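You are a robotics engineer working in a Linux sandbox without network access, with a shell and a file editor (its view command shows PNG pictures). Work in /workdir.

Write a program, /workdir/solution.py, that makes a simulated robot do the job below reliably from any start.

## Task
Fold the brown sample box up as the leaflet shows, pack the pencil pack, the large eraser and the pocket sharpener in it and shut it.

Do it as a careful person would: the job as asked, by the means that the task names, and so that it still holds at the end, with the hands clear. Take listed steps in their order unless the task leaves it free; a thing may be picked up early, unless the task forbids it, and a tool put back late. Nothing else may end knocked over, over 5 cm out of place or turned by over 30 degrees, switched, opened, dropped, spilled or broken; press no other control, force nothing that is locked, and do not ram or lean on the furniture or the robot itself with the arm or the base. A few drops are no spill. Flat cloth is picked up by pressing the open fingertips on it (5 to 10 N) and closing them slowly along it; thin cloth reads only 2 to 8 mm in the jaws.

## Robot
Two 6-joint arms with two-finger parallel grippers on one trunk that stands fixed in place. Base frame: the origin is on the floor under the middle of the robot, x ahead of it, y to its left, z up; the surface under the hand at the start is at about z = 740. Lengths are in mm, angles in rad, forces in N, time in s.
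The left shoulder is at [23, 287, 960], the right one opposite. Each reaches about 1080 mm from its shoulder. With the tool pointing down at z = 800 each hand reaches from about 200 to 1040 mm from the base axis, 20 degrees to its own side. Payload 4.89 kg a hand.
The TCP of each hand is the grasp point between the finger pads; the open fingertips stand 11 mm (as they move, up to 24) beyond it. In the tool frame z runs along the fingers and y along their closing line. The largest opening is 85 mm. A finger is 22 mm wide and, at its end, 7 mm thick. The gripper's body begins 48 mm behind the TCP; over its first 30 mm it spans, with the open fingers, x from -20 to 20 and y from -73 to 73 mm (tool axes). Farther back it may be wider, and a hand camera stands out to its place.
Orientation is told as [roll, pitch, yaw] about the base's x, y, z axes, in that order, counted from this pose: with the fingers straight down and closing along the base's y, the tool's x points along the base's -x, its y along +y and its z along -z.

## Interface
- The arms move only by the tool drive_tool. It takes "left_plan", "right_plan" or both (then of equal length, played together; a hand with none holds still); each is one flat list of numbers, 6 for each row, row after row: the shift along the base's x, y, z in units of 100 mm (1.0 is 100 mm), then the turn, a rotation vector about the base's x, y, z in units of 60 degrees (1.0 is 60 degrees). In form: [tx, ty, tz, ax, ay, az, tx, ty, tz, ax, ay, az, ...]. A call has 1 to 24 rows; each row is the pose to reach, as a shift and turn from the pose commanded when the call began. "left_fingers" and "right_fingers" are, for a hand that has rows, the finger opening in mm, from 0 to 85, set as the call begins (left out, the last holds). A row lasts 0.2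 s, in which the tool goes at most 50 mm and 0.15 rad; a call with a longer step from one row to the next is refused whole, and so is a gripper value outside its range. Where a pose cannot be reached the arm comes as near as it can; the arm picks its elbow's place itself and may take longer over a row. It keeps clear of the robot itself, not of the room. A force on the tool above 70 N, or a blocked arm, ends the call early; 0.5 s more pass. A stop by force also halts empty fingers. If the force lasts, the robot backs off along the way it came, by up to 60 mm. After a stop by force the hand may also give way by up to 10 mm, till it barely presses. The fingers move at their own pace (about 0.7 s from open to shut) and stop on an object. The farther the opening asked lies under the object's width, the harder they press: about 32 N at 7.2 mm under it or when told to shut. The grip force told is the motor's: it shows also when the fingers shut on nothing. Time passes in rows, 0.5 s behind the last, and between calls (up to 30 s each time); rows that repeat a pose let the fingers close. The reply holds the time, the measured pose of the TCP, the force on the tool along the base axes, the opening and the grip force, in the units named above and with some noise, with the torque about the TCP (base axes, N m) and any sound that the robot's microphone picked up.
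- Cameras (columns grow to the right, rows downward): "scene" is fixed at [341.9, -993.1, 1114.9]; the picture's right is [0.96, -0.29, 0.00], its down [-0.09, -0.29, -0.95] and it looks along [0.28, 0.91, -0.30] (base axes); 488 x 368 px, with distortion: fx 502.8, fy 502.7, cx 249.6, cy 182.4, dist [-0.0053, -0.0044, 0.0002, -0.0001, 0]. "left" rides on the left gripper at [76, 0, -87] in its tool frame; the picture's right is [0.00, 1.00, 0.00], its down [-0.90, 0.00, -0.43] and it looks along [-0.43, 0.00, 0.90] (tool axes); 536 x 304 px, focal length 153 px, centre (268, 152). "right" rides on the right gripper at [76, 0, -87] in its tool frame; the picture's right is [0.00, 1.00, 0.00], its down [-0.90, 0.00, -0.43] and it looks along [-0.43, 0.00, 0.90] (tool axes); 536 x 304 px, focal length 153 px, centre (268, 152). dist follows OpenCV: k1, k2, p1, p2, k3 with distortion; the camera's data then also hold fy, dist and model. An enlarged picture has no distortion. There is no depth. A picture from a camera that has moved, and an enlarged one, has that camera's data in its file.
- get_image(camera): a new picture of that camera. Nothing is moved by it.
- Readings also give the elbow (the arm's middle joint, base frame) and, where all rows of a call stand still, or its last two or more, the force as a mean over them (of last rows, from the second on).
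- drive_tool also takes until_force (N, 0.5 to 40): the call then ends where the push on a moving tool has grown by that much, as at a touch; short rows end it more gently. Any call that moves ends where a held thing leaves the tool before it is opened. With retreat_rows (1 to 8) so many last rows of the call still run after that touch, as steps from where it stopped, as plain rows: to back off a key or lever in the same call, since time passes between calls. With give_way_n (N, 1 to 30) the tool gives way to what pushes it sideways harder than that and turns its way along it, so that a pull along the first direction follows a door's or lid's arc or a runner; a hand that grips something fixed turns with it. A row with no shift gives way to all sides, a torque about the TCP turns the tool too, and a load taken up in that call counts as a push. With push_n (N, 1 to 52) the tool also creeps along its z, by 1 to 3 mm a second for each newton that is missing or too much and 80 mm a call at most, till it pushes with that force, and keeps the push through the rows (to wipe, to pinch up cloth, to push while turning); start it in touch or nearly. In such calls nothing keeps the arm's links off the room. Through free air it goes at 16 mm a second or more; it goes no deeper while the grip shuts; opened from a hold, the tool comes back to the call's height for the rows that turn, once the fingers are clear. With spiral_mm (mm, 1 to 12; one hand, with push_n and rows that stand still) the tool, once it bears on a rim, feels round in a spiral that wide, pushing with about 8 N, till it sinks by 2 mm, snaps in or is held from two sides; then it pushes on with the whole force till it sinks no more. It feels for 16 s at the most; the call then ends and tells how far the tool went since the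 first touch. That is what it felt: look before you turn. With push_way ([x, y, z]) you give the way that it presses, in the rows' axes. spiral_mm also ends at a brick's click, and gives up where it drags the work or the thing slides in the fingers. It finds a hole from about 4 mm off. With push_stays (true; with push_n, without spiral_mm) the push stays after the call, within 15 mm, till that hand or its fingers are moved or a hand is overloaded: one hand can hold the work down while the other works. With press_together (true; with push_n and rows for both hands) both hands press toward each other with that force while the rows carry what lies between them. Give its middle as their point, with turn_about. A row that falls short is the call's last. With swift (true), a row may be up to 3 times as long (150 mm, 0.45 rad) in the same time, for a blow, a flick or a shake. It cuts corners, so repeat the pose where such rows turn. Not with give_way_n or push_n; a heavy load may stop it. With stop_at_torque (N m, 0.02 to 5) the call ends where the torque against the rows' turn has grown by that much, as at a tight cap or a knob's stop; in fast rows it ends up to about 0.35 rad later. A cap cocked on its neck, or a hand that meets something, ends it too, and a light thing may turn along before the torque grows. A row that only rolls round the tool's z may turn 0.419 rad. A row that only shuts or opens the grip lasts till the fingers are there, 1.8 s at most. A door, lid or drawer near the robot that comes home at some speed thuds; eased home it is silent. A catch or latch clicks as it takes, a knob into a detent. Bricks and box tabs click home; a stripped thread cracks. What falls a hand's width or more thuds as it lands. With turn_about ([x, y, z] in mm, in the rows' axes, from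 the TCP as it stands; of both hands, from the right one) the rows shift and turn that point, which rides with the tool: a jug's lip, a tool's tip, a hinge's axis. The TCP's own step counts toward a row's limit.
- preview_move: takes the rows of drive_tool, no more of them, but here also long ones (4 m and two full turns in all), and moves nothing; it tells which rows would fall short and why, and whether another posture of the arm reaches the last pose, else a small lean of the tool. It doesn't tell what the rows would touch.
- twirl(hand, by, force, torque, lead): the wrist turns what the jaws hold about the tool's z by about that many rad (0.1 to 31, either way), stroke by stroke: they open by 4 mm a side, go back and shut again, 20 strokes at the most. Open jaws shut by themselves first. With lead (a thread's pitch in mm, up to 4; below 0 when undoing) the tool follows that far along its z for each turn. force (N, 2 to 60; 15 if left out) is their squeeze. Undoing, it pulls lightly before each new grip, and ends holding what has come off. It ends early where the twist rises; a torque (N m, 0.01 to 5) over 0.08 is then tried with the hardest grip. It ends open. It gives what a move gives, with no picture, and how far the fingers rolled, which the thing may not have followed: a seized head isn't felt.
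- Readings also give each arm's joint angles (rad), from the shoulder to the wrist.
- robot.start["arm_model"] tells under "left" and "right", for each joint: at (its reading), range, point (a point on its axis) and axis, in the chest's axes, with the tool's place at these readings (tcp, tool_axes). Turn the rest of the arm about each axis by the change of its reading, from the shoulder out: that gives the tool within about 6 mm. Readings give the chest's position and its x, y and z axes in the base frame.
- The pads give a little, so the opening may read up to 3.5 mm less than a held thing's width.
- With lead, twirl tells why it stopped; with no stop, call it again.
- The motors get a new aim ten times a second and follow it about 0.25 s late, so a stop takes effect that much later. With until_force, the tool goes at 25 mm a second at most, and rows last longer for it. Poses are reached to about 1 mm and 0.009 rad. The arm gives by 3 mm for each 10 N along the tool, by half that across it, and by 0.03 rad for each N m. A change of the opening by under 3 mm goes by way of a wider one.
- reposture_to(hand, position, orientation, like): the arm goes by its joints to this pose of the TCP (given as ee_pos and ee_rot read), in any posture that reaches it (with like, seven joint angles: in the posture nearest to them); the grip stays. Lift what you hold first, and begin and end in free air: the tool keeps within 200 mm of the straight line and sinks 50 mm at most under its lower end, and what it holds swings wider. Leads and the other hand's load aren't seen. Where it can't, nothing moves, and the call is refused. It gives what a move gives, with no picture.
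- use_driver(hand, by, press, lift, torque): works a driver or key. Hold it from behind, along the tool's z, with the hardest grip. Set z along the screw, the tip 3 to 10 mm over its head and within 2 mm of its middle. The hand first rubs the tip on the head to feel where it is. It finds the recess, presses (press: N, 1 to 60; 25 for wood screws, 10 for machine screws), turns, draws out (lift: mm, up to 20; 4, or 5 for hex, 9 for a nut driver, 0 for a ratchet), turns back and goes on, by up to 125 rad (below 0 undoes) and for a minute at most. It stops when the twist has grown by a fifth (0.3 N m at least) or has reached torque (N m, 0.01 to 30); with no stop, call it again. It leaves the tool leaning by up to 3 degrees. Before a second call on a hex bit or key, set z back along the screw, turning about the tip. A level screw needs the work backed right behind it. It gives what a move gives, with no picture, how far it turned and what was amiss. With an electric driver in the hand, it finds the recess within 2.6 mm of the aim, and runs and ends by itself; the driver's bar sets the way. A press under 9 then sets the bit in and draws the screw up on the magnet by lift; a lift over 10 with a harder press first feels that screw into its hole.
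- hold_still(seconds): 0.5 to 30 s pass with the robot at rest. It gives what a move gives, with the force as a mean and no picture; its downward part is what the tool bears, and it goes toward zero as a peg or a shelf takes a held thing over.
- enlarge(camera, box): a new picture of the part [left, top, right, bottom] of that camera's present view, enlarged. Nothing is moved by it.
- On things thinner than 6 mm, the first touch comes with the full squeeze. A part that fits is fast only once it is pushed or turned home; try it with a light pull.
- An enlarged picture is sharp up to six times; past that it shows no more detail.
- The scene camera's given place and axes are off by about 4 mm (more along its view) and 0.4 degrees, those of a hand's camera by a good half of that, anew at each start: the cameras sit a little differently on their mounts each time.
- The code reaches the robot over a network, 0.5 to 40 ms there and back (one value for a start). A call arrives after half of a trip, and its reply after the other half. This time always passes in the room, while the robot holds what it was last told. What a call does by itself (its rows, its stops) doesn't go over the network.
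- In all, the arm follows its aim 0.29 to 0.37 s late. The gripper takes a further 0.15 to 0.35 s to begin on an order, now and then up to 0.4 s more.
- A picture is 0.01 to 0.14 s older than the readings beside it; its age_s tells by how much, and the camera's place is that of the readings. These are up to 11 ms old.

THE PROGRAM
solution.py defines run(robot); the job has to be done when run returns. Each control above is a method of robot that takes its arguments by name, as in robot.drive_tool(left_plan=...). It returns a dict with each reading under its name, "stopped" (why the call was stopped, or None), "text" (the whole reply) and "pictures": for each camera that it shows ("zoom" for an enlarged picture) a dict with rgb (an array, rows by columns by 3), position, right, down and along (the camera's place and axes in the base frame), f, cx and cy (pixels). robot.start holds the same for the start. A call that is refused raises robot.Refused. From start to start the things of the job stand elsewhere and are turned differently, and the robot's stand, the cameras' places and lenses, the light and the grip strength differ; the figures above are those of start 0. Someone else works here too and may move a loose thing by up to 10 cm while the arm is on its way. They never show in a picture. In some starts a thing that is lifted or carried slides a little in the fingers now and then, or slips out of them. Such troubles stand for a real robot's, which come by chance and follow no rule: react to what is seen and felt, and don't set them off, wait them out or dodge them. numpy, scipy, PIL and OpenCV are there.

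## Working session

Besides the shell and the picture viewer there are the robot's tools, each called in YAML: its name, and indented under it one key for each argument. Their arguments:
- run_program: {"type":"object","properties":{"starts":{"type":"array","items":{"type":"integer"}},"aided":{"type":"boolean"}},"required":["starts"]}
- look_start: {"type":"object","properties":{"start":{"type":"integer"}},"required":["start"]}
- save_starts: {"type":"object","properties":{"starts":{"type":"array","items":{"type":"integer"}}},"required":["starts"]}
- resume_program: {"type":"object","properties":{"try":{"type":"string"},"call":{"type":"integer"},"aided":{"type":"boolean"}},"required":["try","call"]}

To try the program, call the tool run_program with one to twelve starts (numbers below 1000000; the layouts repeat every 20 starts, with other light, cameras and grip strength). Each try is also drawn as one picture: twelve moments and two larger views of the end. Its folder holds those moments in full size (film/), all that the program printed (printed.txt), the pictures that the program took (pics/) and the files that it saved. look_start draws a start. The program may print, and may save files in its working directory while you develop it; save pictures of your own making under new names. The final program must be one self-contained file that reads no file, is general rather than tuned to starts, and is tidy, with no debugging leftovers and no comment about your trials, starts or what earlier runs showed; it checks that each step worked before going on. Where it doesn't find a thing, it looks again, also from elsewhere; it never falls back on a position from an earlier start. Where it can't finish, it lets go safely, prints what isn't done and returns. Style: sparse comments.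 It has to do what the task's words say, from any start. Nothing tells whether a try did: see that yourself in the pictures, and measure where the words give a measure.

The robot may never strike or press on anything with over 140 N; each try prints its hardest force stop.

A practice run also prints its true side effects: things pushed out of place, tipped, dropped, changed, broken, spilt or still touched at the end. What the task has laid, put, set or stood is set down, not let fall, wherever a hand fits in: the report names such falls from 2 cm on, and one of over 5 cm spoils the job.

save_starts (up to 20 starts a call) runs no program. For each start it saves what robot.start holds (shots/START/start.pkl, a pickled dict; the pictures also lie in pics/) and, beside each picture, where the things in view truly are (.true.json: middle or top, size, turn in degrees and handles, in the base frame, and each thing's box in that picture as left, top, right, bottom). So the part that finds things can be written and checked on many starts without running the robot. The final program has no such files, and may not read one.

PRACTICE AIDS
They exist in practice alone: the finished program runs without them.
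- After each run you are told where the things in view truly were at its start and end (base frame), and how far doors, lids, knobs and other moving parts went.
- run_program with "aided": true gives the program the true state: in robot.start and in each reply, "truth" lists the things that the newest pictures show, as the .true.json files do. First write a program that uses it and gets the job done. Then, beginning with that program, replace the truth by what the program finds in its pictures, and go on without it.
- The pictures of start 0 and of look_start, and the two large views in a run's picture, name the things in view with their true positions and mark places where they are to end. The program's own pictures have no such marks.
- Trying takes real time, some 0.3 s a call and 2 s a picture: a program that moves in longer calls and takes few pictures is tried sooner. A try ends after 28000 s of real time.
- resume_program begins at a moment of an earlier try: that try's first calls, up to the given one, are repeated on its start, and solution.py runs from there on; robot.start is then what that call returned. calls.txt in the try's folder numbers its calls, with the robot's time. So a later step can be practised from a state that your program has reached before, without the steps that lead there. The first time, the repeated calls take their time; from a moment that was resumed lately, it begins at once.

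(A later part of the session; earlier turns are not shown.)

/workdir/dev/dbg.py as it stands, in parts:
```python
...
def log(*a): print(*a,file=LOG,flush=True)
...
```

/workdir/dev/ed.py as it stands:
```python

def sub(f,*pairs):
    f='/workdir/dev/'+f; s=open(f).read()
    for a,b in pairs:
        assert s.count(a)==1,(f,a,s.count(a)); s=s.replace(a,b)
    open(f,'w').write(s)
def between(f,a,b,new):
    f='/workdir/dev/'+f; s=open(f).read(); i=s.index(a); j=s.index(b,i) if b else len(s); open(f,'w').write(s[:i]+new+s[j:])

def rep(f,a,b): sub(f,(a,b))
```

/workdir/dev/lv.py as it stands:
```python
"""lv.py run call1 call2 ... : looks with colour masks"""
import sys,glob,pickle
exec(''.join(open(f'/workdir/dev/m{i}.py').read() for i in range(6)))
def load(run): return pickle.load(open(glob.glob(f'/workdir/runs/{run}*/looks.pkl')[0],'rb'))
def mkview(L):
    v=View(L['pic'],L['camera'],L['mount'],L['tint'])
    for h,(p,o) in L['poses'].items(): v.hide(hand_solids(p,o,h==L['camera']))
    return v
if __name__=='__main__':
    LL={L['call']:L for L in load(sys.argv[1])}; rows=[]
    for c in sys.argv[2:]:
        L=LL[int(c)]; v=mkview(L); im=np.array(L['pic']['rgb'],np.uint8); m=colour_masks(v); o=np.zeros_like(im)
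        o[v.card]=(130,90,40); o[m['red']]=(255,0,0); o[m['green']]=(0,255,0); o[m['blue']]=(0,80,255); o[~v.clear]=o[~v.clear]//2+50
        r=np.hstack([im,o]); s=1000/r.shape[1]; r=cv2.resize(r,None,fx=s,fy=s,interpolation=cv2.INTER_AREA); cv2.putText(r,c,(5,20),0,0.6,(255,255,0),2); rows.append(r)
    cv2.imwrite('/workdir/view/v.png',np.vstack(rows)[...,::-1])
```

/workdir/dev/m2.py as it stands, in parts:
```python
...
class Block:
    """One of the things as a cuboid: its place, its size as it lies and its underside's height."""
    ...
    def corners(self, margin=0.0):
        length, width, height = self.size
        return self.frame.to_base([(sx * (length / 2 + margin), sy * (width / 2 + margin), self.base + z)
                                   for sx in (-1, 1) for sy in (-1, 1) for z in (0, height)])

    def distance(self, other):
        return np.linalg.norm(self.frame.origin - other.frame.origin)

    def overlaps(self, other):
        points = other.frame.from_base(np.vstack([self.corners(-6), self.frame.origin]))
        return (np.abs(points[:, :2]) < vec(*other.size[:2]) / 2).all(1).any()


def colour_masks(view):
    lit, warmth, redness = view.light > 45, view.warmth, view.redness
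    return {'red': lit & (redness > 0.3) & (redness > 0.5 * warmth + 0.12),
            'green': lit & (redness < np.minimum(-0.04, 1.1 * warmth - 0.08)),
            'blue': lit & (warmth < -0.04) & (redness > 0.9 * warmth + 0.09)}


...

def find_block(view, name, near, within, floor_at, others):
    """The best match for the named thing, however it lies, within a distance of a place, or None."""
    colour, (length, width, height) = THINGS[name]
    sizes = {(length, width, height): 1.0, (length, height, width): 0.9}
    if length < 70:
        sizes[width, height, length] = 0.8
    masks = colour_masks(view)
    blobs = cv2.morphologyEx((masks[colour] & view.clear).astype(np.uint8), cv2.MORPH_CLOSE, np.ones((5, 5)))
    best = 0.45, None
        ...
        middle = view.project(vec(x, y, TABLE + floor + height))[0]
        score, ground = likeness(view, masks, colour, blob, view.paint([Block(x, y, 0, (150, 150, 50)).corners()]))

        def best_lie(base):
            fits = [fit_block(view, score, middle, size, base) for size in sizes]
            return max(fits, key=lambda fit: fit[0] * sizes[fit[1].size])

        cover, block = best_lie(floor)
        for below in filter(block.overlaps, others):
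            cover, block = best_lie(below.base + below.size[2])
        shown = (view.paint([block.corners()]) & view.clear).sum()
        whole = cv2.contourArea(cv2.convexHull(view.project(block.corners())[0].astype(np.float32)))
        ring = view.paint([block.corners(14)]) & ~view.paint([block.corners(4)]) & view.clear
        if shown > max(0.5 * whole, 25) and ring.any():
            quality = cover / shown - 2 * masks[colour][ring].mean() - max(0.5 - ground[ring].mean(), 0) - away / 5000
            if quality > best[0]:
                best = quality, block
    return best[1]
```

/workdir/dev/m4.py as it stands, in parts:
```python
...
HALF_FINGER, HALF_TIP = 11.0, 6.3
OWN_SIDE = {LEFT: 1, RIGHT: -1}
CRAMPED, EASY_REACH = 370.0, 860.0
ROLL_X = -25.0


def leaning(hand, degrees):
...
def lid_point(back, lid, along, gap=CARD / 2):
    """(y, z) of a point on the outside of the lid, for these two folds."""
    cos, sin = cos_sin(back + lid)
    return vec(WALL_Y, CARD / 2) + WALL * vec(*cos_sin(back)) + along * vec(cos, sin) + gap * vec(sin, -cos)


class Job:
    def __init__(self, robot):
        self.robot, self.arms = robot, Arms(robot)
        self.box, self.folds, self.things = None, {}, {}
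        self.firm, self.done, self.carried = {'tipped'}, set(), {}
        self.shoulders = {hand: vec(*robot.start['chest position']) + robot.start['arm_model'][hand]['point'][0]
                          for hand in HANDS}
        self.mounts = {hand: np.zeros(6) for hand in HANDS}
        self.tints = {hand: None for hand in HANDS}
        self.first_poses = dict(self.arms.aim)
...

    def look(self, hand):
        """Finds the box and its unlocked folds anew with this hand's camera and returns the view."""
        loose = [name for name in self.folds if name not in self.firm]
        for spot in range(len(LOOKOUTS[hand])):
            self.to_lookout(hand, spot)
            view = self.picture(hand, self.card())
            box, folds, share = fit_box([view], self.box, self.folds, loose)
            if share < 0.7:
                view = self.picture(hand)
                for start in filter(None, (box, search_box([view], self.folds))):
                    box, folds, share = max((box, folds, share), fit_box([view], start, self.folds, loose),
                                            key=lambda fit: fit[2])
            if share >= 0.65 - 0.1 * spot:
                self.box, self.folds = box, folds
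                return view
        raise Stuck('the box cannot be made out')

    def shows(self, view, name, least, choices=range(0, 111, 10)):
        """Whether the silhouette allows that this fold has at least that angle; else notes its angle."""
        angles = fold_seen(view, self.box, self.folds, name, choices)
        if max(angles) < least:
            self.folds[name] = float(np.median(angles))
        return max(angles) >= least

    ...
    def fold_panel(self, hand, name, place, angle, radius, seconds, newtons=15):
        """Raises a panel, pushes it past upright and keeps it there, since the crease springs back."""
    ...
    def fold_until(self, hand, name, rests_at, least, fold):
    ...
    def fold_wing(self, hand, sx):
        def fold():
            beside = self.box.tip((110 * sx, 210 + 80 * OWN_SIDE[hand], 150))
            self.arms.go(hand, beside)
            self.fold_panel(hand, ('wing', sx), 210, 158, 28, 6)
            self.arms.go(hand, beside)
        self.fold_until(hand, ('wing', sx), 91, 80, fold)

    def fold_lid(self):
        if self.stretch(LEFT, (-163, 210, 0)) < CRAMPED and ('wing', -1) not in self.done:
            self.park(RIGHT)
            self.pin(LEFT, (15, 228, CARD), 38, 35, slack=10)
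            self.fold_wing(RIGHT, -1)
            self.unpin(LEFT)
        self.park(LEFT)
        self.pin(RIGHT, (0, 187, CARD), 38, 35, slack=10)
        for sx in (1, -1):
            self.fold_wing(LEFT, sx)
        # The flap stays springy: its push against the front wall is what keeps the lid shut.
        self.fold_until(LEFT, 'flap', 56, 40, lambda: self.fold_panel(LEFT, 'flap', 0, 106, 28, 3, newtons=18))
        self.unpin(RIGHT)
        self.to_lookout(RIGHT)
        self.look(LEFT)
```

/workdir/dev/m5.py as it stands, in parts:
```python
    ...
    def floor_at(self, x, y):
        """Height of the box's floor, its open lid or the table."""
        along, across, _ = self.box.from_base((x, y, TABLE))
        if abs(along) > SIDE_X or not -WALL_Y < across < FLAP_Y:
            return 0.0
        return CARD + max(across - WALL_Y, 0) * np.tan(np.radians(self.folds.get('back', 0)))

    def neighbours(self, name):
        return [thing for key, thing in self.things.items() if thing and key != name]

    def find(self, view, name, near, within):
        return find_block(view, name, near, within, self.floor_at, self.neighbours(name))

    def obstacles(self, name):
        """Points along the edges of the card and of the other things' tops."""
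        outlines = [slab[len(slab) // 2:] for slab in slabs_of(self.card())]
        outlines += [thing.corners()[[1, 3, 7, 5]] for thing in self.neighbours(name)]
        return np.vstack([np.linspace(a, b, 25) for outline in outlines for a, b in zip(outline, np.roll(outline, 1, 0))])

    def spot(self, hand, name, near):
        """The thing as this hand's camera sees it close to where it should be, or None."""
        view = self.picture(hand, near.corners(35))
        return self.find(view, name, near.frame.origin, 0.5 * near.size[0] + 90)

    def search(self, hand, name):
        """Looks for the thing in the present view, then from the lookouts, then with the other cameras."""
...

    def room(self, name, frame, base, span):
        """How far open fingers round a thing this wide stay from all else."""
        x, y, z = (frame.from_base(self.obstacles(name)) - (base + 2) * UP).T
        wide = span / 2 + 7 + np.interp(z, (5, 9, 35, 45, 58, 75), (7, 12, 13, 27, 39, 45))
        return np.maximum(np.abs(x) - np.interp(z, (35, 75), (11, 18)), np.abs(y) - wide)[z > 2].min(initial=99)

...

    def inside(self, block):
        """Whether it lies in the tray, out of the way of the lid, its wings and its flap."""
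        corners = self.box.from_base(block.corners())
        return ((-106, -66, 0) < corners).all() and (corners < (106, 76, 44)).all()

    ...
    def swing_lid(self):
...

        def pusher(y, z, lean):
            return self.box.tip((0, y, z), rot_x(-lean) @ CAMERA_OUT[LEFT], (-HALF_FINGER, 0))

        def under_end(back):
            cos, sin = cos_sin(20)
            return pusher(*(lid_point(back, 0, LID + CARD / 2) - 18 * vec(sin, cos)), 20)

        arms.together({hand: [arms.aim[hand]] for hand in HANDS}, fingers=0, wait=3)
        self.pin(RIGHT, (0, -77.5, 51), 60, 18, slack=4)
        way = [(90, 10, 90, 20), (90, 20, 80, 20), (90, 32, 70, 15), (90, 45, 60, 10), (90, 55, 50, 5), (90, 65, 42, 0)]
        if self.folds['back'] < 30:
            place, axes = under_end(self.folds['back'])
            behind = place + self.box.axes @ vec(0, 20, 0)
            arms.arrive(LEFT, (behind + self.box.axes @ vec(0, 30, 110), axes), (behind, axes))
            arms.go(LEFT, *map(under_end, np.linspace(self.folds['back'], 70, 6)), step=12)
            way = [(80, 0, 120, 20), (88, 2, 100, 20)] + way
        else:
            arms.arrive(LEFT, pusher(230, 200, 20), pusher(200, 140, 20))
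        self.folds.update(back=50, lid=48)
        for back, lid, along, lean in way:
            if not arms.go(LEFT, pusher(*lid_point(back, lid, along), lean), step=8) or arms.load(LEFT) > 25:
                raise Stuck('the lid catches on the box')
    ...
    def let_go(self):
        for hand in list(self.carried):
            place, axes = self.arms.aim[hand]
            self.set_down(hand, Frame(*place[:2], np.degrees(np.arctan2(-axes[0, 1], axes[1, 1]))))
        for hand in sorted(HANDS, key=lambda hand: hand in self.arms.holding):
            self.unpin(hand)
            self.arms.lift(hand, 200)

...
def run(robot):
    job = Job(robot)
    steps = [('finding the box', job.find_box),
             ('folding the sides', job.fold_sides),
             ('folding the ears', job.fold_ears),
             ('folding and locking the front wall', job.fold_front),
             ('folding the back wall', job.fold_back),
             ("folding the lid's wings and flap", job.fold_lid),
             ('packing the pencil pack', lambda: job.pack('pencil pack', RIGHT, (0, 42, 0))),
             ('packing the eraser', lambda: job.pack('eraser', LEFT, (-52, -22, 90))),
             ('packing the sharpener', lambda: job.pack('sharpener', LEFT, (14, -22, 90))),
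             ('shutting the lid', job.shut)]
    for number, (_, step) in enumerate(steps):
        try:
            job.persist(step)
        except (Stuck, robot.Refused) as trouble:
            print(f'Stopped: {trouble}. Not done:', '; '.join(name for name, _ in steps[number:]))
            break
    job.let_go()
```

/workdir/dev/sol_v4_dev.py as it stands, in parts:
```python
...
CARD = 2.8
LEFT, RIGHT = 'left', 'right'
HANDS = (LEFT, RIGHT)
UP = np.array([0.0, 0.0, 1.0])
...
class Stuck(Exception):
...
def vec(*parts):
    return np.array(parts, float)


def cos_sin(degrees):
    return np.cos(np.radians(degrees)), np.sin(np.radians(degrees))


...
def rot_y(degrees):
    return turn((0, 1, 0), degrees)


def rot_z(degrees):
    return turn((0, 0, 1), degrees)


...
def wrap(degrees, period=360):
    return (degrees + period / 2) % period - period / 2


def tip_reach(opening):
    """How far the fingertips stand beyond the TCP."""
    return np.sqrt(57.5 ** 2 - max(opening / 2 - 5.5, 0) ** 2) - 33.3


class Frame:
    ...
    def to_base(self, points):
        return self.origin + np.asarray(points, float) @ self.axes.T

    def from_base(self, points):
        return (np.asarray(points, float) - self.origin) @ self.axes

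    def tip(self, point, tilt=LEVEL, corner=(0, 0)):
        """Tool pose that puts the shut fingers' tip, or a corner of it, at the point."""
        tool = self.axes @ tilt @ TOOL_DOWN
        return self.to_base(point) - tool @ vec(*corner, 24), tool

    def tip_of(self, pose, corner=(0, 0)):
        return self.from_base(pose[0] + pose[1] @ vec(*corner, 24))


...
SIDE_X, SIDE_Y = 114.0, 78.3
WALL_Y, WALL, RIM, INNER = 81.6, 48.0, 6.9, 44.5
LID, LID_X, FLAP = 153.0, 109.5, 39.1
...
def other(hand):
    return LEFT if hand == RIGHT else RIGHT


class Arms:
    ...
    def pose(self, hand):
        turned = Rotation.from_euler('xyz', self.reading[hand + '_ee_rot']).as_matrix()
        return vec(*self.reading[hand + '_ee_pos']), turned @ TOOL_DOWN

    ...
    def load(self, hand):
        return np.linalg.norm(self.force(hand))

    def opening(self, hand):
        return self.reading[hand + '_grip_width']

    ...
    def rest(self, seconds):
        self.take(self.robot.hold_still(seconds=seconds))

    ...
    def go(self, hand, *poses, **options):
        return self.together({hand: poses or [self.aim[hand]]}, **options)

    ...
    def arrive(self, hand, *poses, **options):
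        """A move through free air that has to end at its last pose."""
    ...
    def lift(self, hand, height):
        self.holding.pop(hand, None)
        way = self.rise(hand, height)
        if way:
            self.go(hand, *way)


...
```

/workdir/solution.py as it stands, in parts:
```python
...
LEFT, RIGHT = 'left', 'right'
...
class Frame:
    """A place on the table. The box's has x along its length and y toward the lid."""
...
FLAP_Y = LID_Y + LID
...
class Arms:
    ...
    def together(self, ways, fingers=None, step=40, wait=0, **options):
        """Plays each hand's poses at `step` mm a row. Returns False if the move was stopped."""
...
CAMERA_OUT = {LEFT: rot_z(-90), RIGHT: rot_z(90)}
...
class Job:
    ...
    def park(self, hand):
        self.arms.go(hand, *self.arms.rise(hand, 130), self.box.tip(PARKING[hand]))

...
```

```bash
cd /workdir/dev; cp m5.py m5_v4.txt; python3 - <<'E'
from ed import rep as sub, between
between('m2.py','    def overlaps','\n\ndef colour_masks','''    def overlaps(self, other):
        xs, ys = (np.linspace(6 - side / 2, side / 2 - 6, 7) for side in self.size[:2])
        points = other.frame.from_base(self.frame.to_base([(x, y, 0) for x in xs for y in ys]))
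        return (np.abs(points[:, :2]) < vec(*other.size[:2]) / 2).all(1).any()
''')
sub('m2.py','''        for below in filter(block.overlaps, others):
            cover, block = best_lie(below.base + below.size[2])
''','''        tops = [below.base + below.size[2] for below in supports if block.overlaps(below)]
        if tops:
            cover, block = max(map(best_lie, tops), key=lambda fit: fit[0])
''')
sub('m2.py','floor_at, others):','floor_at, supports):')
sub('m4.py','''class Job:
''','''class Grip(Frame):
    """Where the fingertips take a thing: x runs along the jaws' faces, and the tool may lean that way."""

    def __init__(self, place, yaw, span, lean=0):
        super().__init__(*place[:2], yaw)
        self.span, self.lean = span, lean
        self.dip = HALF_FINGER * abs(cos_sin(lean)[1])

    def moved(self, place, yaw=None):
        return Grip(place, self.yaw if yaw is None else yaw, self.span, self.lean)

    def above(self, height, out=0):
        """Tool pose with the tips' lowest edge at this height, drawn out toward the side it leans to."""
        return self.tip((np.sign(self.lean) * out, 0, height + self.dip), rot_y(self.lean))


class Job:
''')
between('m5.py','        return find_block(view','\n    def obstacles','''        wall = self.box.to_base((0, 3.5 - WALL_Y, 0))
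        on_wall = [Block(*wall[:2], self.box.yaw, (2 * SIDE_X, 10, height)) for height in (18, 35, 52)]
        return find_block(view, name, near, within, self.floor_at, self.neighbours(name) + on_wall)
''')
between('m5.py','    def room','    def inside','''    def room(self, obstacles, grip, base):
        """How far the open fingers of this grip stay from the obstacles."""
        points = grip.from_base(obstacles) - (base + 2 + grip.dip) * UP
        x, y, z = (points[points[:, 2] > 2] @ rot_y(grip.lean)).T
        deep = np.interp(z, (35, 80, 95), (11, 20, 95))
        wide = grip.span / 2 + 7 + np.interp(z, (5, 9, 35, 45, 58, 75), (7, 12, 13, 27, 39, 45))
        return np.maximum(np.abs(x) - deep, np.abs(y) - wide).min(initial=99)

    def choose_grip(self, hand, name, block):
        """The plainest grip that has room enough, and its room."""
        (length, width, _), obstacles = block.size, self.obstacles(name)
        usual, options = -20 * OWN_SIDE[hand], []
        holds = [(0, width, side * min(length / 2 - 14, 20)) for side in (0, -1, 1)]
        for quarter, span, along in holds + [(90, length, 0)] * (length < 70):
            yaw = usual + wrap(block.frame.yaw + quarter - usual, 180)
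            for lean in (0, -25, 25):
                grip = Grip(block.frame.to_base((along, 0, 0)), yaw, span, lean)
                room = min(self.room(obstacles, grip, block.base), 5)
                options.append((room - 0.05 * abs(along) - 0.02 * quarter - 0.12 * abs(lean), grip, room))
        return max(options, key=lambda option: option[0])[1:]

    def drag(self, hand, name, block, grip):
        """With the fingertips on its top, draws the thing toward more room; one that stands tall tips over."""
        arms, obstacles, top = self.arms, self.obstacles(name), block.base + block.size[2]
        shifts = [block.frame.axes @ vec(x, y, 0) for x, y in ((0, 35), (0, -35), (35, 0), (-35, 0))]
        shift = max(shifts[:2 if block.size[2] > 40 else 4],
                    key=lambda by: self.room(obstacles, grip.moved(grip.origin + by), block.base))
        arms.go(hand, grip.above(115, 55), fingers=0, wait=3)
        if not arms.go(hand, grip.above(top + 25, 12), grip.above(top), grip.above(top - 25), step=5, until_force=4):
            arms.shift(hand, shift, step=3, push_n=5)
        arms.shift(hand, grip.above(60, 28)[0] - grip.above(0)[0], step=15)

    def grasp(self, hand, block, grip):
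        """Goes down round the thing and grips it. Returns the height it was gripped at, or None."""
        arms, low = self.arms, block.base + 2.5 + tip_reach(grip.span) - 24
        arms.go(hand, grip.above(low), step=5, until_force=6)
        reached = grip.tip_of(arms.pose(hand))[2] - grip.dip
        if reached > low + block.size[2] + 8:
            return None
        if reached > low + 3:
            low = reached + 3.5
            arms.go(hand, grip.above(low))
        arms.go(hand, fingers=grip.span - 11, wait=5)
        if abs(arms.opening(hand) - grip.span + 1) > 4:
            arms.go(hand, fingers=grip.span + 14, wait=4)
            return None
        self.carried[hand] = arms.opening(hand)
        return low

    def pick(self, hand, name):
        """Returns the thing as it lay, the grip and its height."""
        arms, block, misses, drags = self.arms, self.things[name], 0, 0
        for attempt in range(9):
            block = block or self.search(hand, name)
            grip, _ = self.choose_grip(hand, name, block)
            arms.lift(hand, 150)
            arms.arrive(hand, grip.tip((0, 0, 190)), grip.tip((0, 0, 135)), fingers=85, wait=1)
            self.things[name] = block = self.spot(hand, name, block)
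            if not block:
                continue
            grip, room = self.choose_grip(hand, name, block)
            if block.size[2] > 40 or misses == 2 or (room < -8 and drags < 2):
                self.drag(hand, name, block, grip)
                misses, drags = 0, drags + 1
            else:
                arms.arrive(hand, grip.above(125, 60), fingers=grip.span + 14)
                arms.go(hand, grip.above(min(block.base + 70, 105), 35), step=15, wait=1, until_force=6)
                again = self.spot(hand, name, block)
                if again.distance(block) > 6 if again else attempt < 2:
                    block = again or block
                    arms.go(hand, grip.above(125, 60))
                    continue
                height = self.grasp(hand, block, grip)
                if height is not None:
                    return block, grip, height
                misses += 1
                arms.go(hand, grip.above(125, 60), step=15)
            self.look(hand)
        raise Stuck(f'the {name} cannot be gripped')

    def set_down(self, hand, highest=np.inf):
        """Lowers the carried thing till it touches, and lets it go unless that is too high up."""
        arms = self.arms
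        arms.shift(hand, -UP * (self.box.tip_of(arms.aim[hand])[2] + 10), step=4, until_force=7)
        if self.box.tip_of(arms.pose(hand))[2] > highest:
            return False
        arms.go(hand, fingers=min(self.carried.pop(hand) + 10, 85), wait=4)
        arms.shift(hand, 40 * UP, step=10)
        return True

    def low_way(self, name, size, stations, hang):
        """Poses through these grips that keep a carried thing of this size just over what lies below."""
        obstacles, way = self.obstacles(name), []
        for start, end in zip(stations, stations[1:]):
            count = int(np.linalg.norm(end.origin - start.origin) / 18 + abs(end.yaw - start.yaw) / 20) + 2
            for place in np.linspace((start.x, start.y, start.yaw), (end.x, end.y, end.yaw), count):
                grip = start.moved(place, place[2])
                x, y, z = np.abs(grip.from_base(obstacles)).T
                gap = np.maximum(x - size[0] / 2 - 12, y - size[1] / 2 - 20).clip(0)
                under = max((z - 1.5 * gap).max(), self.floor_at(grip.x, grip.y) + 8, 18)
                way.append(grip.above(hang + under + 15))
        return way

    def carry(self, hand, name, goal):
        """Takes the thing to its place in the box. Returns where it should now be and whether it was set down."""
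        arms = self.arms
        block, grip, height = self.pick(hand, name)
        offset, hang = grip.from_base(block.frame.origin) * (1, 0, 0), height - block.base
        usual = -60 if hand == LEFT else 20
        yaw = usual + wrap(self.box.yaw + goal[2] - usual, 180)
        start = grip.moved(grip.to_base((np.sign(grip.lean) * 45, 0, 0)))
        target = grip.moved(self.box.to_base((*goal[:2], 0)) - rot_z(yaw) @ offset, yaw)
        between_ears = [grip.moved(self.box.to_base((0, y, 0)), yaw) for y in (150, 50)
                        if hand == LEFT and self.box.from_base(start.origin)[1] > y + 50]
        size = np.abs(grip.from_base(block.corners())).max(0) * 2
        way = self.low_way(name, size, [start, *between_ears, target], hang)

        for poses, step in (([grip.above(height + 8), start.above(height + 14)], 6), (way[:1], 25), (way[1:], 25)):
            arrived = arms.go(hand, *poses, step=step, wait=1)
            if not arrived:
                arms.rest(1)
            if arms.opening(hand) < self.carried[hand] - 5:
                del self.carried[hand]
                return None, False
        if arrived and self.set_down(hand, highest=hang + 35):
            return Block(*target.to_base(offset)[:2], yaw + block.frame.yaw - grip.yaw, block.size, CARD), True
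        # It met a wall: back to where it lay, for a fresh look and a fresh grip.
        arms.lift(hand, 140)
        arms.go(hand, start.above(116), step=20)
        self.set_down(hand)
        return block, False

''')
between('m5.py','        for hand in list(self.carried):','        for hand in sorted(HANDS, key','''        for hand in list(self.carried):
            self.set_down(hand)
''')
sub('m5.py','''            return pusher(*(lid_point(back, 0, LID + CARD / 2) - 18 * vec(sin, cos)), 20)
''','''            y, z = lid_point(back, 0, LID + CARD / 2) - 18 * vec(sin, cos)
            return pusher(y, max(z, 4), 20)
''')
sub('m5.py','(-52, -22, 90)','(-45, -22, 90)')
sub('m5.py','(14, -22, 90)','(20, -22, 90)')
E
grep -n "def _godrop" -A10 dbg.py | cut -c1-160 | head -4; grep -h "grasp:" ../runs/05[46]*/log.txt | grep -oE "w[0-9.]+" | sort | uniq -c | sort -k2 | awk '{printf "%s:%s ",$2,$1}'; grep -h "block" ../runs/054*/log.txt | head -0; for d in ../runs/054_*; do grep -A12 "held thing left" $d/log.txt | grep -E "held thing|block" | head -2 | cut -c1-170; done
```

```text
107:def _godrop(s,hand,*poses,**k):
108-    f=sys._getframe(1); J=JOB[0]
109-    if f.f_code.co_name=='carry' and len(poses)>1 and DROPS.get(f.f_locals['name']) and hand in J.carried:
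110-        y=DROPS[f.f_locals['name']].pop(0); Y=[J.box.from_base(p)[1] for p,_ in poses]
w30.7:2 w30.9:4 w31.0:2 w31.8:2 w31.9:2 w32.2:2 w32.3:2 w44.8:1 w45.1:2 w45.2:1 w46.0:2 w46.2:3 w46.3:5 w46.5:1 w46.6:1 w60.6:1 w60.8:1 w61.4:1 w61.5:1 #312 t582 carry:1096<pack:1117 STOP L(45.7,255.7,95.5)F(-0,0,0) B-0.0,-0.2,-0.4 heard: thud stopped in row 15 (left hand): the held thing left
   block sharpener left ('53.9,336.7', 154, (48, 32, 18), 0) err -0.3,-0.6,9.0 2
```

```bash
cd /workdir/dev; sed -i 's/len(poses)>1 and DROPS/len(poses)>2 and DROPS/' dbg.py; cat >> dbg.py <<'E'
def stage(plan):
    """plan: name -> list of (goal, push); put the thing there, shove the box, then let the real code fetch it"""
    old=Job.pack; sd=Job.set_down; carry=Job.carry
    def staged(s,hand,name,goal):
        if not plan.get(name): return carry(s,hand,name,goal)
        where,push=plan[name].pop(0); Job.set_down=lambda s,h,highest=0: sd(s,h)
        try: e,ok=carry(s,hand,name,where)
        finally: Job.set_down=sd
        log('   DROPPED staged',where,push)
        if push:
            s.arms.lift(hand,150); s.park(hand); t=lambda y,z:s.box.tip((0,y,z),CAMERA_OUT[RIGHT])
            s.arms.go(RIGHT,t(-110,130),t(-110,15),fingers=0); s.arms.go(RIGHT,t(-94+push,15),t(-110,15),t(-110,130),step=8); s.park(RIGHT)
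        return None,False
    Job.carry=staged
E
cd ..; dev/B 054_start17 7 10; echo "stage({'pencil pack':[((10,-77,0),0),((10,-66,8),0)],'eraser':[((30,335,0),35),((-20,345,90),45)],'sharpener':[((-145,220,35),0),((40,335,40),35)]})" >> solution.py; cat > dev/P <<'E'
#!/bin/bash
# packing log, short
for f in /workdir/runs/$1*/log.txt; do awk '/step 7/,/step 10/' $f | grep -E "===|block|DROP|FAIL|STOP|heard|grasp|drag|fit " | grep -v arrive | sed -E 's/<[a-z_]+:[0-9]+//; s/^#[0-9]+ t[0-9]+ //; s/   block (pencil )?//; s/ (left|right) / /; s/[(),'"'"']+ ?/ /g; s/  +/ /g; s/share ([0-9.]+) moved ([^a-z]*)back.*flap/\1 \2 flap/' | cut -c1-${2:-110}; done
E
```

```text
/workdir/runs/054_start17 call 258
```

resume_program:
  try: "054_start17"
  call: 258
  aided: true

```text
start 17: the program ran to its end; ended at 808 s after 215 calls; force stops 0; side effects: none; picture: runs/059_start17/film.png
truly, at the start (base frame, mm): brown sample box middle [562.0, 1.0, 741.0], turned -8.0 degrees; pencil pack middle [548.0, -368.0, 748.0], turned -6.0 degrees; brown sample box inside top [562.0, 2.0, 743.0], turned -8.0 degrees; large eraser middle [387.0, 268.0, 748.0], turned -108.0 degrees; pocket sharpener middle [708.0, 373.0, 749.0], turned -161.0 degrees; brown sample box inner wall middle [541.0, -158.0, 741.0], turned to -0.0 degrees (shut 90.0, open 0.0); brown sample box right front ear middle [685.0, -124.0, 741.0], turned to -0.0 degrees (shut 90.0, open 0.0); brown sample box lid flap middle [602.0, 300.0, 741.0], turned to 0.0 degrees (shut 90.0, open 0.0); brown sample box wall top middle [545.0, -131.0, 741.0], turned to -0.0 degrees (shut 90.0, open 0.0); brown sample box front wall middle [548.0, -104.0, 741.0], turned to -0.0 degrees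 (shut 90.0, open 0.0); brown sample box left lid wing middle [463.0, 225.0, 741.0], turned to 0.0 degrees (shut 90.0, open 0.0); brown sample box lid middle [589.0, 205.0, 741.0], turned to 0.0 degrees (shut 90.0, open 0.0); brown sample box right side middle [699.0, -18.0, 741.0], turned to 0.0 degrees (shut 90.0, open 0.0); brown sample box back wall middle [576.0, 105.0, 741.0], turned to -0.0 degrees (shut 90.0, open 0.0); brown sample box left back ear middle [439.0, 123.0, 741.0], turned to 0.0 degrees (shut 90.0, open 0.0); brown sample box right lid wing middle [717.0, 191.0, 741.0], turned to 0.0 degrees (shut 90.0, open 0.0)
truly, at the end (base frame, mm): brown sample box middle [575.0, 80.0, 741.0], turned -7.0 degrees; pencil pack middle [580.0, 122.0, 751.0], turned -7.0 degrees; brown sample box inside top [576.0, 82.0, 743.0], turned -7.0 degrees; large eraser middle [594.0, 382.0, 748.0], turned -98.0 degrees; pocket sharpener middle [708.0, 373.0, 749.0], turned -161.0 degrees; brown sample box lid flap middle [611.0, 368.0, 785.0], turned to 56.1 degrees (shut 90.0, open 0.0); brown sample box left lid wing middle [493.0, 298.0, 777.0], turned to 91.3 degrees (shut 90.0, open 0.0); brown sample box right lid wing middle [710.0, 271.0, 777.0], turned to 88.1 degrees (shut 90.0, open 0.0); brown sample box lid middle [601.0, 284.0, 759.0], turned to -2.6 degrees (shut 90.0, open 0.0); brown sample box wall top middle [566.0, 2.0, 790.0], turned to 81.2 degrees (shut 90.0, open 0.0); brown sample box right back ear middle [672.0, 147.0, 766.0], turned to 88.8 degrees (shut 90.0, open 0.0); brown sample box left back ear middle [498.0, 169.0, 766.0], turned to 89.3 degrees (shut 90.0, open 0.0); brown sample box back wall middle [588.0, 185.0, 745.0],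 turned to 9.5 degrees (shut 90.0, open 0.0); brown sample box front wall middle [565.0, -1.0, 766.0], turned to 89.5 degrees (shut 90.0, open 0.0); brown sample box left front ear middle [481.0, 13.0, 766.0], turned to 89.6 degrees (shut 90.0, open 0.0); brown sample box inner wall middle [566.0, 6.0, 767.0], turned to 97.8 degrees (shut 90.0, open 0.0)
truly, parts that move: brown sample box inner wall turns from 90 (shut) to 0 (open) degrees: -0 at the start, -0 to 97.8 on the way, 97.8 at the end; brown sample box right front ear turns from 90 (shut) to 0 (open) degrees: -0 at the start, -0 to 89.6 on the way, 89.6 at the end; brown sample box lid flap turns from 90 (shut) to 0 (open) degrees: 0 at the start, 0 to 57 on the way, 56.1 at the end; brown sample box wall top turns from 90 (shut) to 0 (open) degrees: -0 at the start, -0 to 81.3 on the way, 81.2 at the end; brown sample box front wall turns from 90 (shut) to 0 (open) degrees: -0 at the start, -0 to 89.5 on the way, 89.5 at the end; brown sample box left lid wing turns from 90 (shut) to 0 (open) degrees: 0 at the start, 0 to 91.3 on the way, 91.3 at the end; brown sample box lid turns from 90 (shut) to 0 (open) degrees: 0 at the start, -3 to 0 on the way, -2.6 at the end; brown sample box right side turns from 90 (shut) to 0 (open) degrees: 0 at the start, 0 to 88.8 on the way, 88.8 at the end
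Stopped: the eraser is not found. Not done: packing the eraser; packing the sharpener; shutting the lid
```

```bash
cd /workdir; dev/P 059; dev/S 059
```

```text
=== step 7 pack pencil pack call 258
pack 29.7 -365.0 -5 195 47 17 0 err -1.6 -2.1 8.0 -1
pack 29.5 -365.4 -5 195 47 17 0 err -1.3 -1.8 8.0 -1
grasp:1107 R 30.0 -365.8 0.5 F 0 0 -1 w61.2 B-1.8 -1.0 -0.7 
grasp:1114 R 30.0 -365.7 0.9 F 1 -1 0 w46.4 B-1.8 -1.0 -0.7 
set_down:1155 STOP R 10.3 -77.1 52.9 F 1 0 -0 w46.4 B-1.8 -1.0 -0.7 
 DROPPED staged 10 -77 0 0
 fit #276 0.70 -0.9 0.4 -0.1  flap:57
pack 10.9 -80.2 -8 195 47 17 52 err -0.7 1.6 60.0 0
pack 10.8 -78.5 -8 195 47 17 52 err -0.6 -0.1 60.0 -0
pack 11.3 -78.5 -8 195 47 17 52 err -1.1 -0.1 60.0 -0
grasp:1107 R 10.9 -79.3 52.3 F -0 -1 0 w61.2 B-0.8 -1.4 -0.6 
grasp:1114 R 11.1 -79.4 52.5 F -0 -0 2 w48.1 B+0.1 -1.3 -0.6 
set_down:1155 STOP R 10.6 -66.2 54.5 F 0 0 1 w47.6 B+0.1 -1.3 -0.6 
 DROPPED staged 10 -66 8 0
 fit #294 0.99 -0.4 0.5 0.0  flap:57
pack 8.5 -17.7 -6 195 47 17 3 err -1.8 -0.4 11.0 -0
pack 8.4 -17.0 -6 195 47 17 3 err -1.7 -1.1 11.0 -1
pack 8.4 -17.8 -6 195 47 17 3 err -1.7 -0.3 11.0 -0
grasp:1107 R 8.4 -17.3 2.0 F 1 -1 -0 w61.2 B-0.6 -0.9 -0.6 
grasp:1114 R 8.5 -17.3 2.3 F -1 0 0 w46.5 B-0.6 -0.9 -0.6 
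set_down:1155 STOP R 1.1 41.4 2.2 F 1 -0 -1 w46.5 B-0.6 -0.9 -0.6 
pack 0.3 42.7 172 195 47 17 3 err 1.3 1.4 11.0 0
 fit #313 1.00 0.2 0.4 0.0  flap:58
=== step 8 pack eraser call 313
eraser -213.1 242.3 72 68 31 17 0 err -0.5 -1.5 8.0 0
eraser -212.7 240.8 73 68 31 17 0 err 0.9 -0.8 8.0 -1
grasp:1107 L -212.7 242.4 1.9 F 0 0 -0 w45.4 B-0.8 -1.3 -0.6 
grasp:1114 L -212.7 242.4 2.1 F 0 -0 -0 w30.6 B-0.8 -1.3 -0.6 
set_down:1155 STOP L 30.0 335.7 2.1 F 1 -0 1 w30.6 B-0.6 -2.3 -0.6/2 bw=6 lid=-3 
 DROPPED staged 30 335 0 35
 fit #337 0.36 -1.4 14.2 -0.2  flap:70
 fit #338 1.00 -0.3 20.9 0.1  flap:55
 fit #338 1.00 1.7 -18.7 1.5  flap:55
eraser None [639.0 330.0 748.0]
eraser None [639.0 330.0 748.0]
eraser 31.2 309.7 -8 68 17 31 0 err 0.1 -9.2 8.0 1
eraser 31.7 300.7 -6 68 31 17 0 err -0.5 -0.3 8.0 -2
eraser None [639.0 330.0 748.0]
eraser 31.8 300.8 -6 68 31 17 0 err -0.6 -0.3 8.0 -1
eraser None [639.0 330.0 748.0]
eraser 31.8 300.5 -5 68 31 17 0 err -0.6 -0.0 8.0 -2
eraser None [639.0 330.0 748.0]
grasp:1107 L 31.6 299.1 -0.5 F -0 0 0 w82.2 B+0.3 -0.2 -0.5 
grasp:1114 L 31.9 299.3 0.5 F 2 1 3 w57.6 B+0.3 -0.2 -0.5 
grasp:1116 L 30.7 299.4 0.6 F -0 -0 1 w82.4 B+0.3 -0.2 -0.5 
 fit #368 0.99 0.4 0.7 0.1  flap:56
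eraser None [632.0 406.0 748.0]
eraser 14.4 373.2 -8 68 31 17 0 err 0.1 0.9 8.0 0
eraser 15.0 374.0 172 68 31 17 0 err 0.5 -0.0 8.0 0
eraser 15.7 374.5 172 68 31 17 0 err 1.1 0.4 8.0 -0
grasp:1107 L 14.8 374.5 1.3 F -1 -0 0 w45.0 B-0.1 -0.9 -0.6 
grasp:1114 L 14.8 374.4 1.3 F -0 1 0 w30.9 B-0.1 -0.9 -0.6 
set_down:1155 STOP L -19.7 345.4 1.5 F 0 -1 1 w30.9 B-0.1 -0.9 -0.6 
 DROPPED staged -20 345 90 45
 fit #394 0.36 1.3 28.3 0.8  flap:59
 fit #395 1.00 -0.1 15.8 -0.3  flap:56
 fit #395 1.00 -2.6 -14.8 -0.9  flap:56
eraser None [594.0 382.0 748.0]
eraser None [594.0 382.0 748.0]
eraser None [594.0 382.0 748.0]
eraser None [594.0 382.0 748.0]
eraser scene None [594.0 382.0 748.0]
eraser None [594.0 382.0 748.0]
FAIL Stuck the eraser is not found 
 fit #414 1.00 -0.1 0.9 0.2  flap:57
=== step 8 pack eraser call 414
eraser None [594.0 382.0 748.0]
eraser None [594.0 382.0 748.0]
eraser None [594.0 382.0 748.0]
eraser -22.7 316.1 84 31 17 68 0 err -15.6 -5.1 8.0 -2
eraser None [594.0 382.0 748.0]
eraser None [594.0 382.0 748.0]
eraser None [594.0 382.0 748.0]
eraser -25.4 317.1 81 31 17 68 0 err -16.2 -8.6 8.0 1
eraser None [594.0 382.0 748.0]
eraser None [594.0 382.0 748.0]
eraser None [594.0 382.0 748.0]
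eraser None [594.0 382.0 748.0]
eraser None [594.0 382.0 748.0]
eraser scene None [594.0 382.0 748.0]
eraser None [594.0 382.0 748.0]
FAIL Stuck the eraser is not found 
 fit #454 1.00 0.2 0.0 -0.0  flap:57
=== step 8 pack eraser call 454
eraser -24.1 320.5 86 31 17 68 0 err -20.3 -5.3 8.0 -4
eraser None [594.0 382.0 748.0]
eraser None [594.0 382.0 748.0]
eraser None [594.0 382.0 748.0]
eraser None [594.0 382.0 748.0]
eraser None [594.0 382.0 748.0]
eraser scene None [594.0 382.0 748.0]
eraser None [594.0 382.0 748.0]
FAIL Stuck the eraser is not found 
## 059_start17 233 lines; FAIL Stuck('the eraser is not found')
FAIL Stuck('the eraser is not found')
FAIL Stuck('the eraser is not found')
END B-0.9,-1.6,-0.2 bw=10 fw=90 iw=98 lbe=89 lfe=90 llw=91 lid=-3 lf=56 rbe=89 rlw=88 wt=81
  calls/maxF 7:43/2 8:105/4
```

```bash
cd /workdir; cat dev/lv2.py; python3 - <<'E'
import pickle
L=pickle.load(open('runs/059_start17/looks.pkl','rb'))
print([(l['call'],l['where'][:4]) for l in L if 336<l['call']<432])
E
```

```text
"""lv2.py run:call ... : looks with masks and found blocks"""
import sys; sys.path.insert(0,'/workdir/dev')
from lv import *
rows=[]
for a in sys.argv[1:]:
    r,c=a.split(':'); L={L['call']:L for L in load(r+'/'*0)}[int(c)] if not r.endswith('/') else {L['call']:L for L in pickle.load(open(f'/workdir/runs/{r}looks.pkl','rb'))}[int(c)]
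    v=mkview(L); im=np.array(L['pic']['rgb'],np.uint8).copy(); m=colour_masks(v); o=np.zeros_like(im)
    J=Job.__new__(Job); J.things={}; J.box=Frame(*L['box']); J.folds={'back':0,**L['folds']}
    o[(np.abs(v.warmth)>0.15)|(np.abs(v.redness)>0.08)]=(170,170,170); o[v.warmth>0.56]=(130,90,40); o[m['red']]=(255,0,0); o[m['green']]=(0,255,0); o[m['blue']]=(0,80,255); o[~v.clear]=o[~v.clear]//2+30
    for n in THINGS:
        b=J.find(v,n,J.box.origin,850)
        if b: cv2.polylines(im,[cv2.convexHull(np.round(v.project(b.corners())[0]).astype(np.int32))],True,(255,255,0),2)
    r=np.hstack([im,o]); r=cv2.resize(r,(760,216),interpolation=cv2.INTER_AREA); cv2.putText(r,a,(5,20),0,0.5,(255,255,0),1); rows.append(r)
if len(rows)%2: rows.append(0*rows[0])
cv2.imwrite('/workdir/view/v.png',np.vstack([np.hstack(rows[i:i+2]) for i in range(0,len(rows),2)])[...,::-1])
[(337, 'look'), (338, 'look'), (339, 'sear'), (342, 'sear'), (345, 'sear'), (347, 'spot'), (350, 'spot'), (353, 'spot'), (356, 'spot'), (359, 'spot'), (362, 'spot'), (368, 'look'), (370, 'spot'), (371, 'sear'), (373, 'spot'), (376, 'spot'), (394, 'look'), (395, 'look'), (396, 'sear'), (399, 'sear'), (402, 'sear'), (405, 'sear'), (407, 'sear'), (410, 'sear'), (414, 'look'), (417, 'spot'), (418, 'sear'), (421, 'sear'), (424, 'sear'), (426, 'spot'), (427, 'sear'), (430, 'sear')]
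```

```bash
cd /workdir; python3 dev/lv2.py 059:342 059:350 059:362 059:396 059:399 059:410 059:426 059:402
```

```text
(no output)
```

View /workdir/view/v.png

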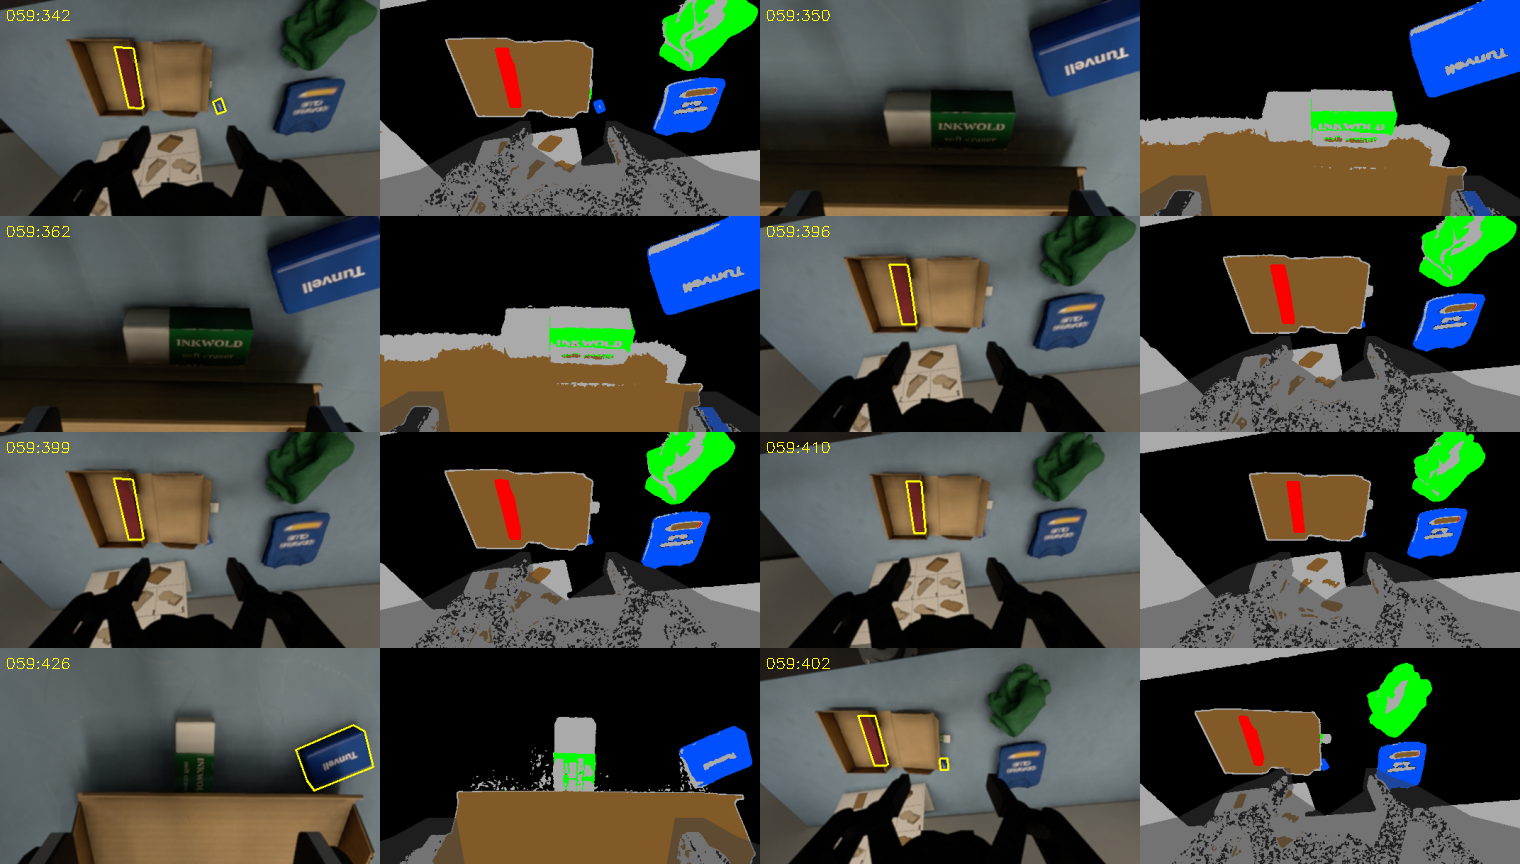

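```bash
cd /workdir/dev; python3 - <<'E'
from ed import rep as sub, between
sub('m5.py','''                return block
        raise Stuck(f'the {name} is not found')
''','''                return block
        if self.draw_back():
            return self.search(hand, name)
        raise Stuck(f'the {name} is not found')

    def under_flap(self, block):
        corners = self.box.from_base(block.corners())
        return np.abs(corners[:, 0]).min() < 115 and corners[:, 1].min() < FLAP_Y + 30 and corners[:, 1].max() > FLAP_Y + 8

    def draw_back(self):
        """Pulls the box off what its lid covers; only once, onto the place where the blank's front lay."""
        if 'drawn back' in self.done:
            return False
        self.done.add('drawn back')
        self.park(LEFT)
        above, *way = (self.box.tip((0, y, z), CAMERA_OUT[RIGHT])
                       for y, z in ((-50, 130), (-50, 30), (-121, 30), (-112, 30), (-112, 130)))
        self.arms.arrive(RIGHT, above, fingers=0, wait=3)
        self.arms.go(RIGHT, *way, step=10)
        self.move_box(Frame(*self.box.to_base((0, -60, 0))[:2], self.box.yaw))
        self.look(RIGHT)
        self.park(RIGHT)
        return True
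''')
sub('m5.py','''            block = block or self.search(hand, name)
            grip, _ =''','''            block = block or self.search(hand, name)
            if self.under_flap(block):
                self.draw_back()
            grip, _ =''')
sub('m5.py','''            if not block:
                continue
            grip, room''','''            if not block or (self.under_flap(block) and self.draw_back()):
                continue
            grip, room''')
sub('m4.py','''                self.box, self.folds = box, folds
                return view
''','''                self.move_box(box)
                self.folds = folds
                return view
''')
sub('m4.py','''    def look(self, hand):
''','''    def move_box(self, box):
        """Notes the box's new place, and with it that of the things in it."""
        for thing in self.things.values():
            if thing and self.inside(thing):
                x, y, _ = box.to_base(self.box.from_base(thing.frame.origin))
                thing.frame = Frame(x, y, thing.frame.yaw + box.yaw - self.box.yaw)
        self.box = box

    def look(self, hand):
''')
sub('m4.py','''        self.fold_until(hand, ('wing', sx), 91, 80, fold)
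''','''        self.fold_until(hand, ('wing', sx), 91, LID_FOLDS['wing', sx], fold)
''')
sub('m4.py','''        self.fold_until(LEFT, 'flap', 56, 40, lambda: self.fold_panel(LEFT, 'flap', 0, 106, 28, 3, newtons=18))
''','''        self.fold_until(LEFT, 'flap', 56, LID_FOLDS['flap'],
                        lambda: self.fold_panel(LEFT, 'flap', 0, 106, 28, 3, newtons=18))
''')
sub('m4.py','''ROLL_X = -25.0
''','''ROLL_X = -25.0
LID_FOLDS = {('wing', -1): 80, ('wing', 1): 80, 'flap': 40}
''')
sub('m5.py','''        arms.together({hand: [arms.aim[hand]] for hand in HANDS}, fingers=0, wait=3)
''','''        arms.together({hand: [arms.aim[hand]] for hand in HANDS}, fingers=0, wait=3)
        if self.folds['back'] < 30:
            view = self.look(LEFT)
            self.done -= {name for name, least in LID_FOLDS.items() if not self.shows(view, name, least)}
            if not self.done >= set(LID_FOLDS):
                self.fold_lid()
''')
sub('dbg.py','''        if push:
''','''        if push==-1:
            s.arms.lift(hand,150); t=lambda y,z:s.box.tip((0,y,z),CAMERA_OUT[LEFT]); s.arms.go(LEFT,t(285,130),t(295,70),fingers=0); s.arms.go(LEFT,t(312,9),step=5,wait=5); s.arms.go(LEFT,t(312,130))
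        elif push:
''')
E
cd ..; dev/B 054_start17 7 10; echo "stage({'pencil pack':[((10,-71,8),0),((0,-112,3),0)],'eraser':[((-20,345,90),40),((-145,215,50),0)],'sharpener':[((140,220,20),0),((-78,-22,30),0),((60,200,0),-1)]})" >> solution.py
```

```text
/workdir/runs/054_start17 call 258
```

resume_program:
  try: "054_start17"
  call: 258
  aided: true

```text
start 17: the program ran to its end; ended at 1103 s after 371 calls; force stops 1, the hardest at 70 N; side effects: none; picture: runs/060_start17/film.png
truly, at the start (base frame, mm): brown sample box middle [562.0, 1.0, 741.0], turned -8.0 degrees; pencil pack middle [548.0, -368.0, 748.0], turned -6.0 degrees; brown sample box inside top [562.0, 2.0, 743.0], turned -8.0 degrees; large eraser middle [387.0, 268.0, 748.0], turned -108.0 degrees; pocket sharpener middle [708.0, 373.0, 749.0], turned -161.0 degrees; brown sample box inner wall middle [541.0, -158.0, 741.0], turned to -0.0 degrees (shut 90.0, open 0.0); brown sample box right front ear middle [685.0, -124.0, 741.0], turned to -0.0 degrees (shut 90.0, open 0.0); brown sample box lid flap middle [602.0, 300.0, 741.0], turned to 0.0 degrees (shut 90.0, open 0.0); brown sample box wall top middle [545.0, -131.0, 741.0], turned to -0.0 degrees (shut 90.0, open 0.0); brown sample box front wall middle [548.0, -104.0, 741.0], turned to -0.0 degrees (shut 90.0, open 0.0); brown sample box left lid wing middle [463.0, 225.0, 741.0], turned to 0.0 degrees (shut 90.0, open 0.0); brown sample box lid middle [589.0, 205.0, 741.0], turned to 0.0 degrees (shut 90.0, open 0.0); brown sample box right side middle [699.0, -18.0, 741.0], turned to 0.0 degrees (shut 90.0, open 0.0); brown sample box back wall middle [576.0, 105.0, 741.0], turned to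 -0.0 degrees (shut 90.0, open 0.0); brown sample box left back ear middle [439.0, 123.0, 741.0], turned to 0.0 degrees (shut 90.0, open 0.0); brown sample box right lid wing middle [717.0, 191.0, 741.0], turned to 0.0 degrees (shut 90.0, open 0.0)
truly, at the end (base frame, mm): brown sample box middle [562.0, -24.0, 741.0], turned -9.0 degrees; pencil pack middle [570.0, 21.0, 751.0], turned -9.0 degrees; brown sample box inside top [562.0, -22.0, 743.0], turned -9.0 degrees; large eraser middle [516.0, -37.0, 751.0], turned 81.0 degrees; pocket sharpener middle [578.0, -47.0, 752.0], turned 81.0 degrees; brown sample box wall top middle [549.0, -101.0, 790.0], turned to 81.0 degrees (shut 90.0, open 0.0); brown sample box lid flap middle [609.0, 262.0, 784.0], turned to 58.2 degrees (shut 90.0, open 0.0); brown sample box inner wall middle [550.0, -98.0, 767.0], turned to 98.1 degrees (shut 90.0, open 0.0); brown sample box front wall middle [548.0, -105.0, 766.0], turned to 89.5 degrees (shut 90.0, open 0.0); brown sample box right front ear middle [633.0, -115.0, 766.0], turned to 89.6 degrees (shut 90.0, open 0.0); brown sample box left front ear middle [465.0, -87.0, 766.0], turned to 89.6 degrees (shut 90.0, open 0.0); brown sample box lid middle [595.0, 179.0, 757.0], turned to -0.7 degrees (shut 90.0, open 0.0); brown sample box left lid wing middle [488.0, 197.0, 776.0], turned to 91.2 degrees (shut 90.0, open 0.0); brown sample box right side middle [675.0, -43.0, 766.0], turned to 88.8 degrees (shut 90.0, open 0.0); brown sample box right lid wing middle [705.0, 161.0, 776.0], turned to 85.5 degrees (shut 90.0, open 0.0); brown sample box left side middle [449.0, -5.0, 766.0], turned to 88.8 degrees (shut 90.0, open 0.0)
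truly, parts that move: brown sample box inner wall turns from 90 (shut) to 0 (open) degrees: -0 at the start, -0 to 98.1 on the way, 98.1 at the end; brown sample box right front ear turns from 90 (shut) to 0 (open) degrees: -0 at the start, -0 to 90.2 on the way, 89.6 at the end; brown sample box lid flap turns from 90 (shut) to 0 (open) degrees: 0 at the start, 0 to 103.9 on the way, 58.2 at the end; brown sample box wall top turns from 90 (shut) to 0 (open) degrees: -0 at the start, -0 to 81.3 on the way, 81 at the end; brown sample box front wall turns from 90 (shut) to 0 (open) degrees: -0 at the start, -0 to 90.5 on the way, 89.5 at the end; brown sample box left lid wing turns from 90 (shut) to 0 (open) degrees: 0 at the start, 0 to 92.3 on the way, 91.2 at the end; brown sample box lid turns from 90 (shut) to 0 (open) degrees: 0 at the start, -3.6 to 0.1 on the way, -0.7 at the end; brown sample box right side turns from 90 (shut) to 0 (open) degrees: 0 at the start, 0 to 88.8 on the way, 88.8 at the end
Stopped: the left hand met something on its way. Not done: shutting the lid
```

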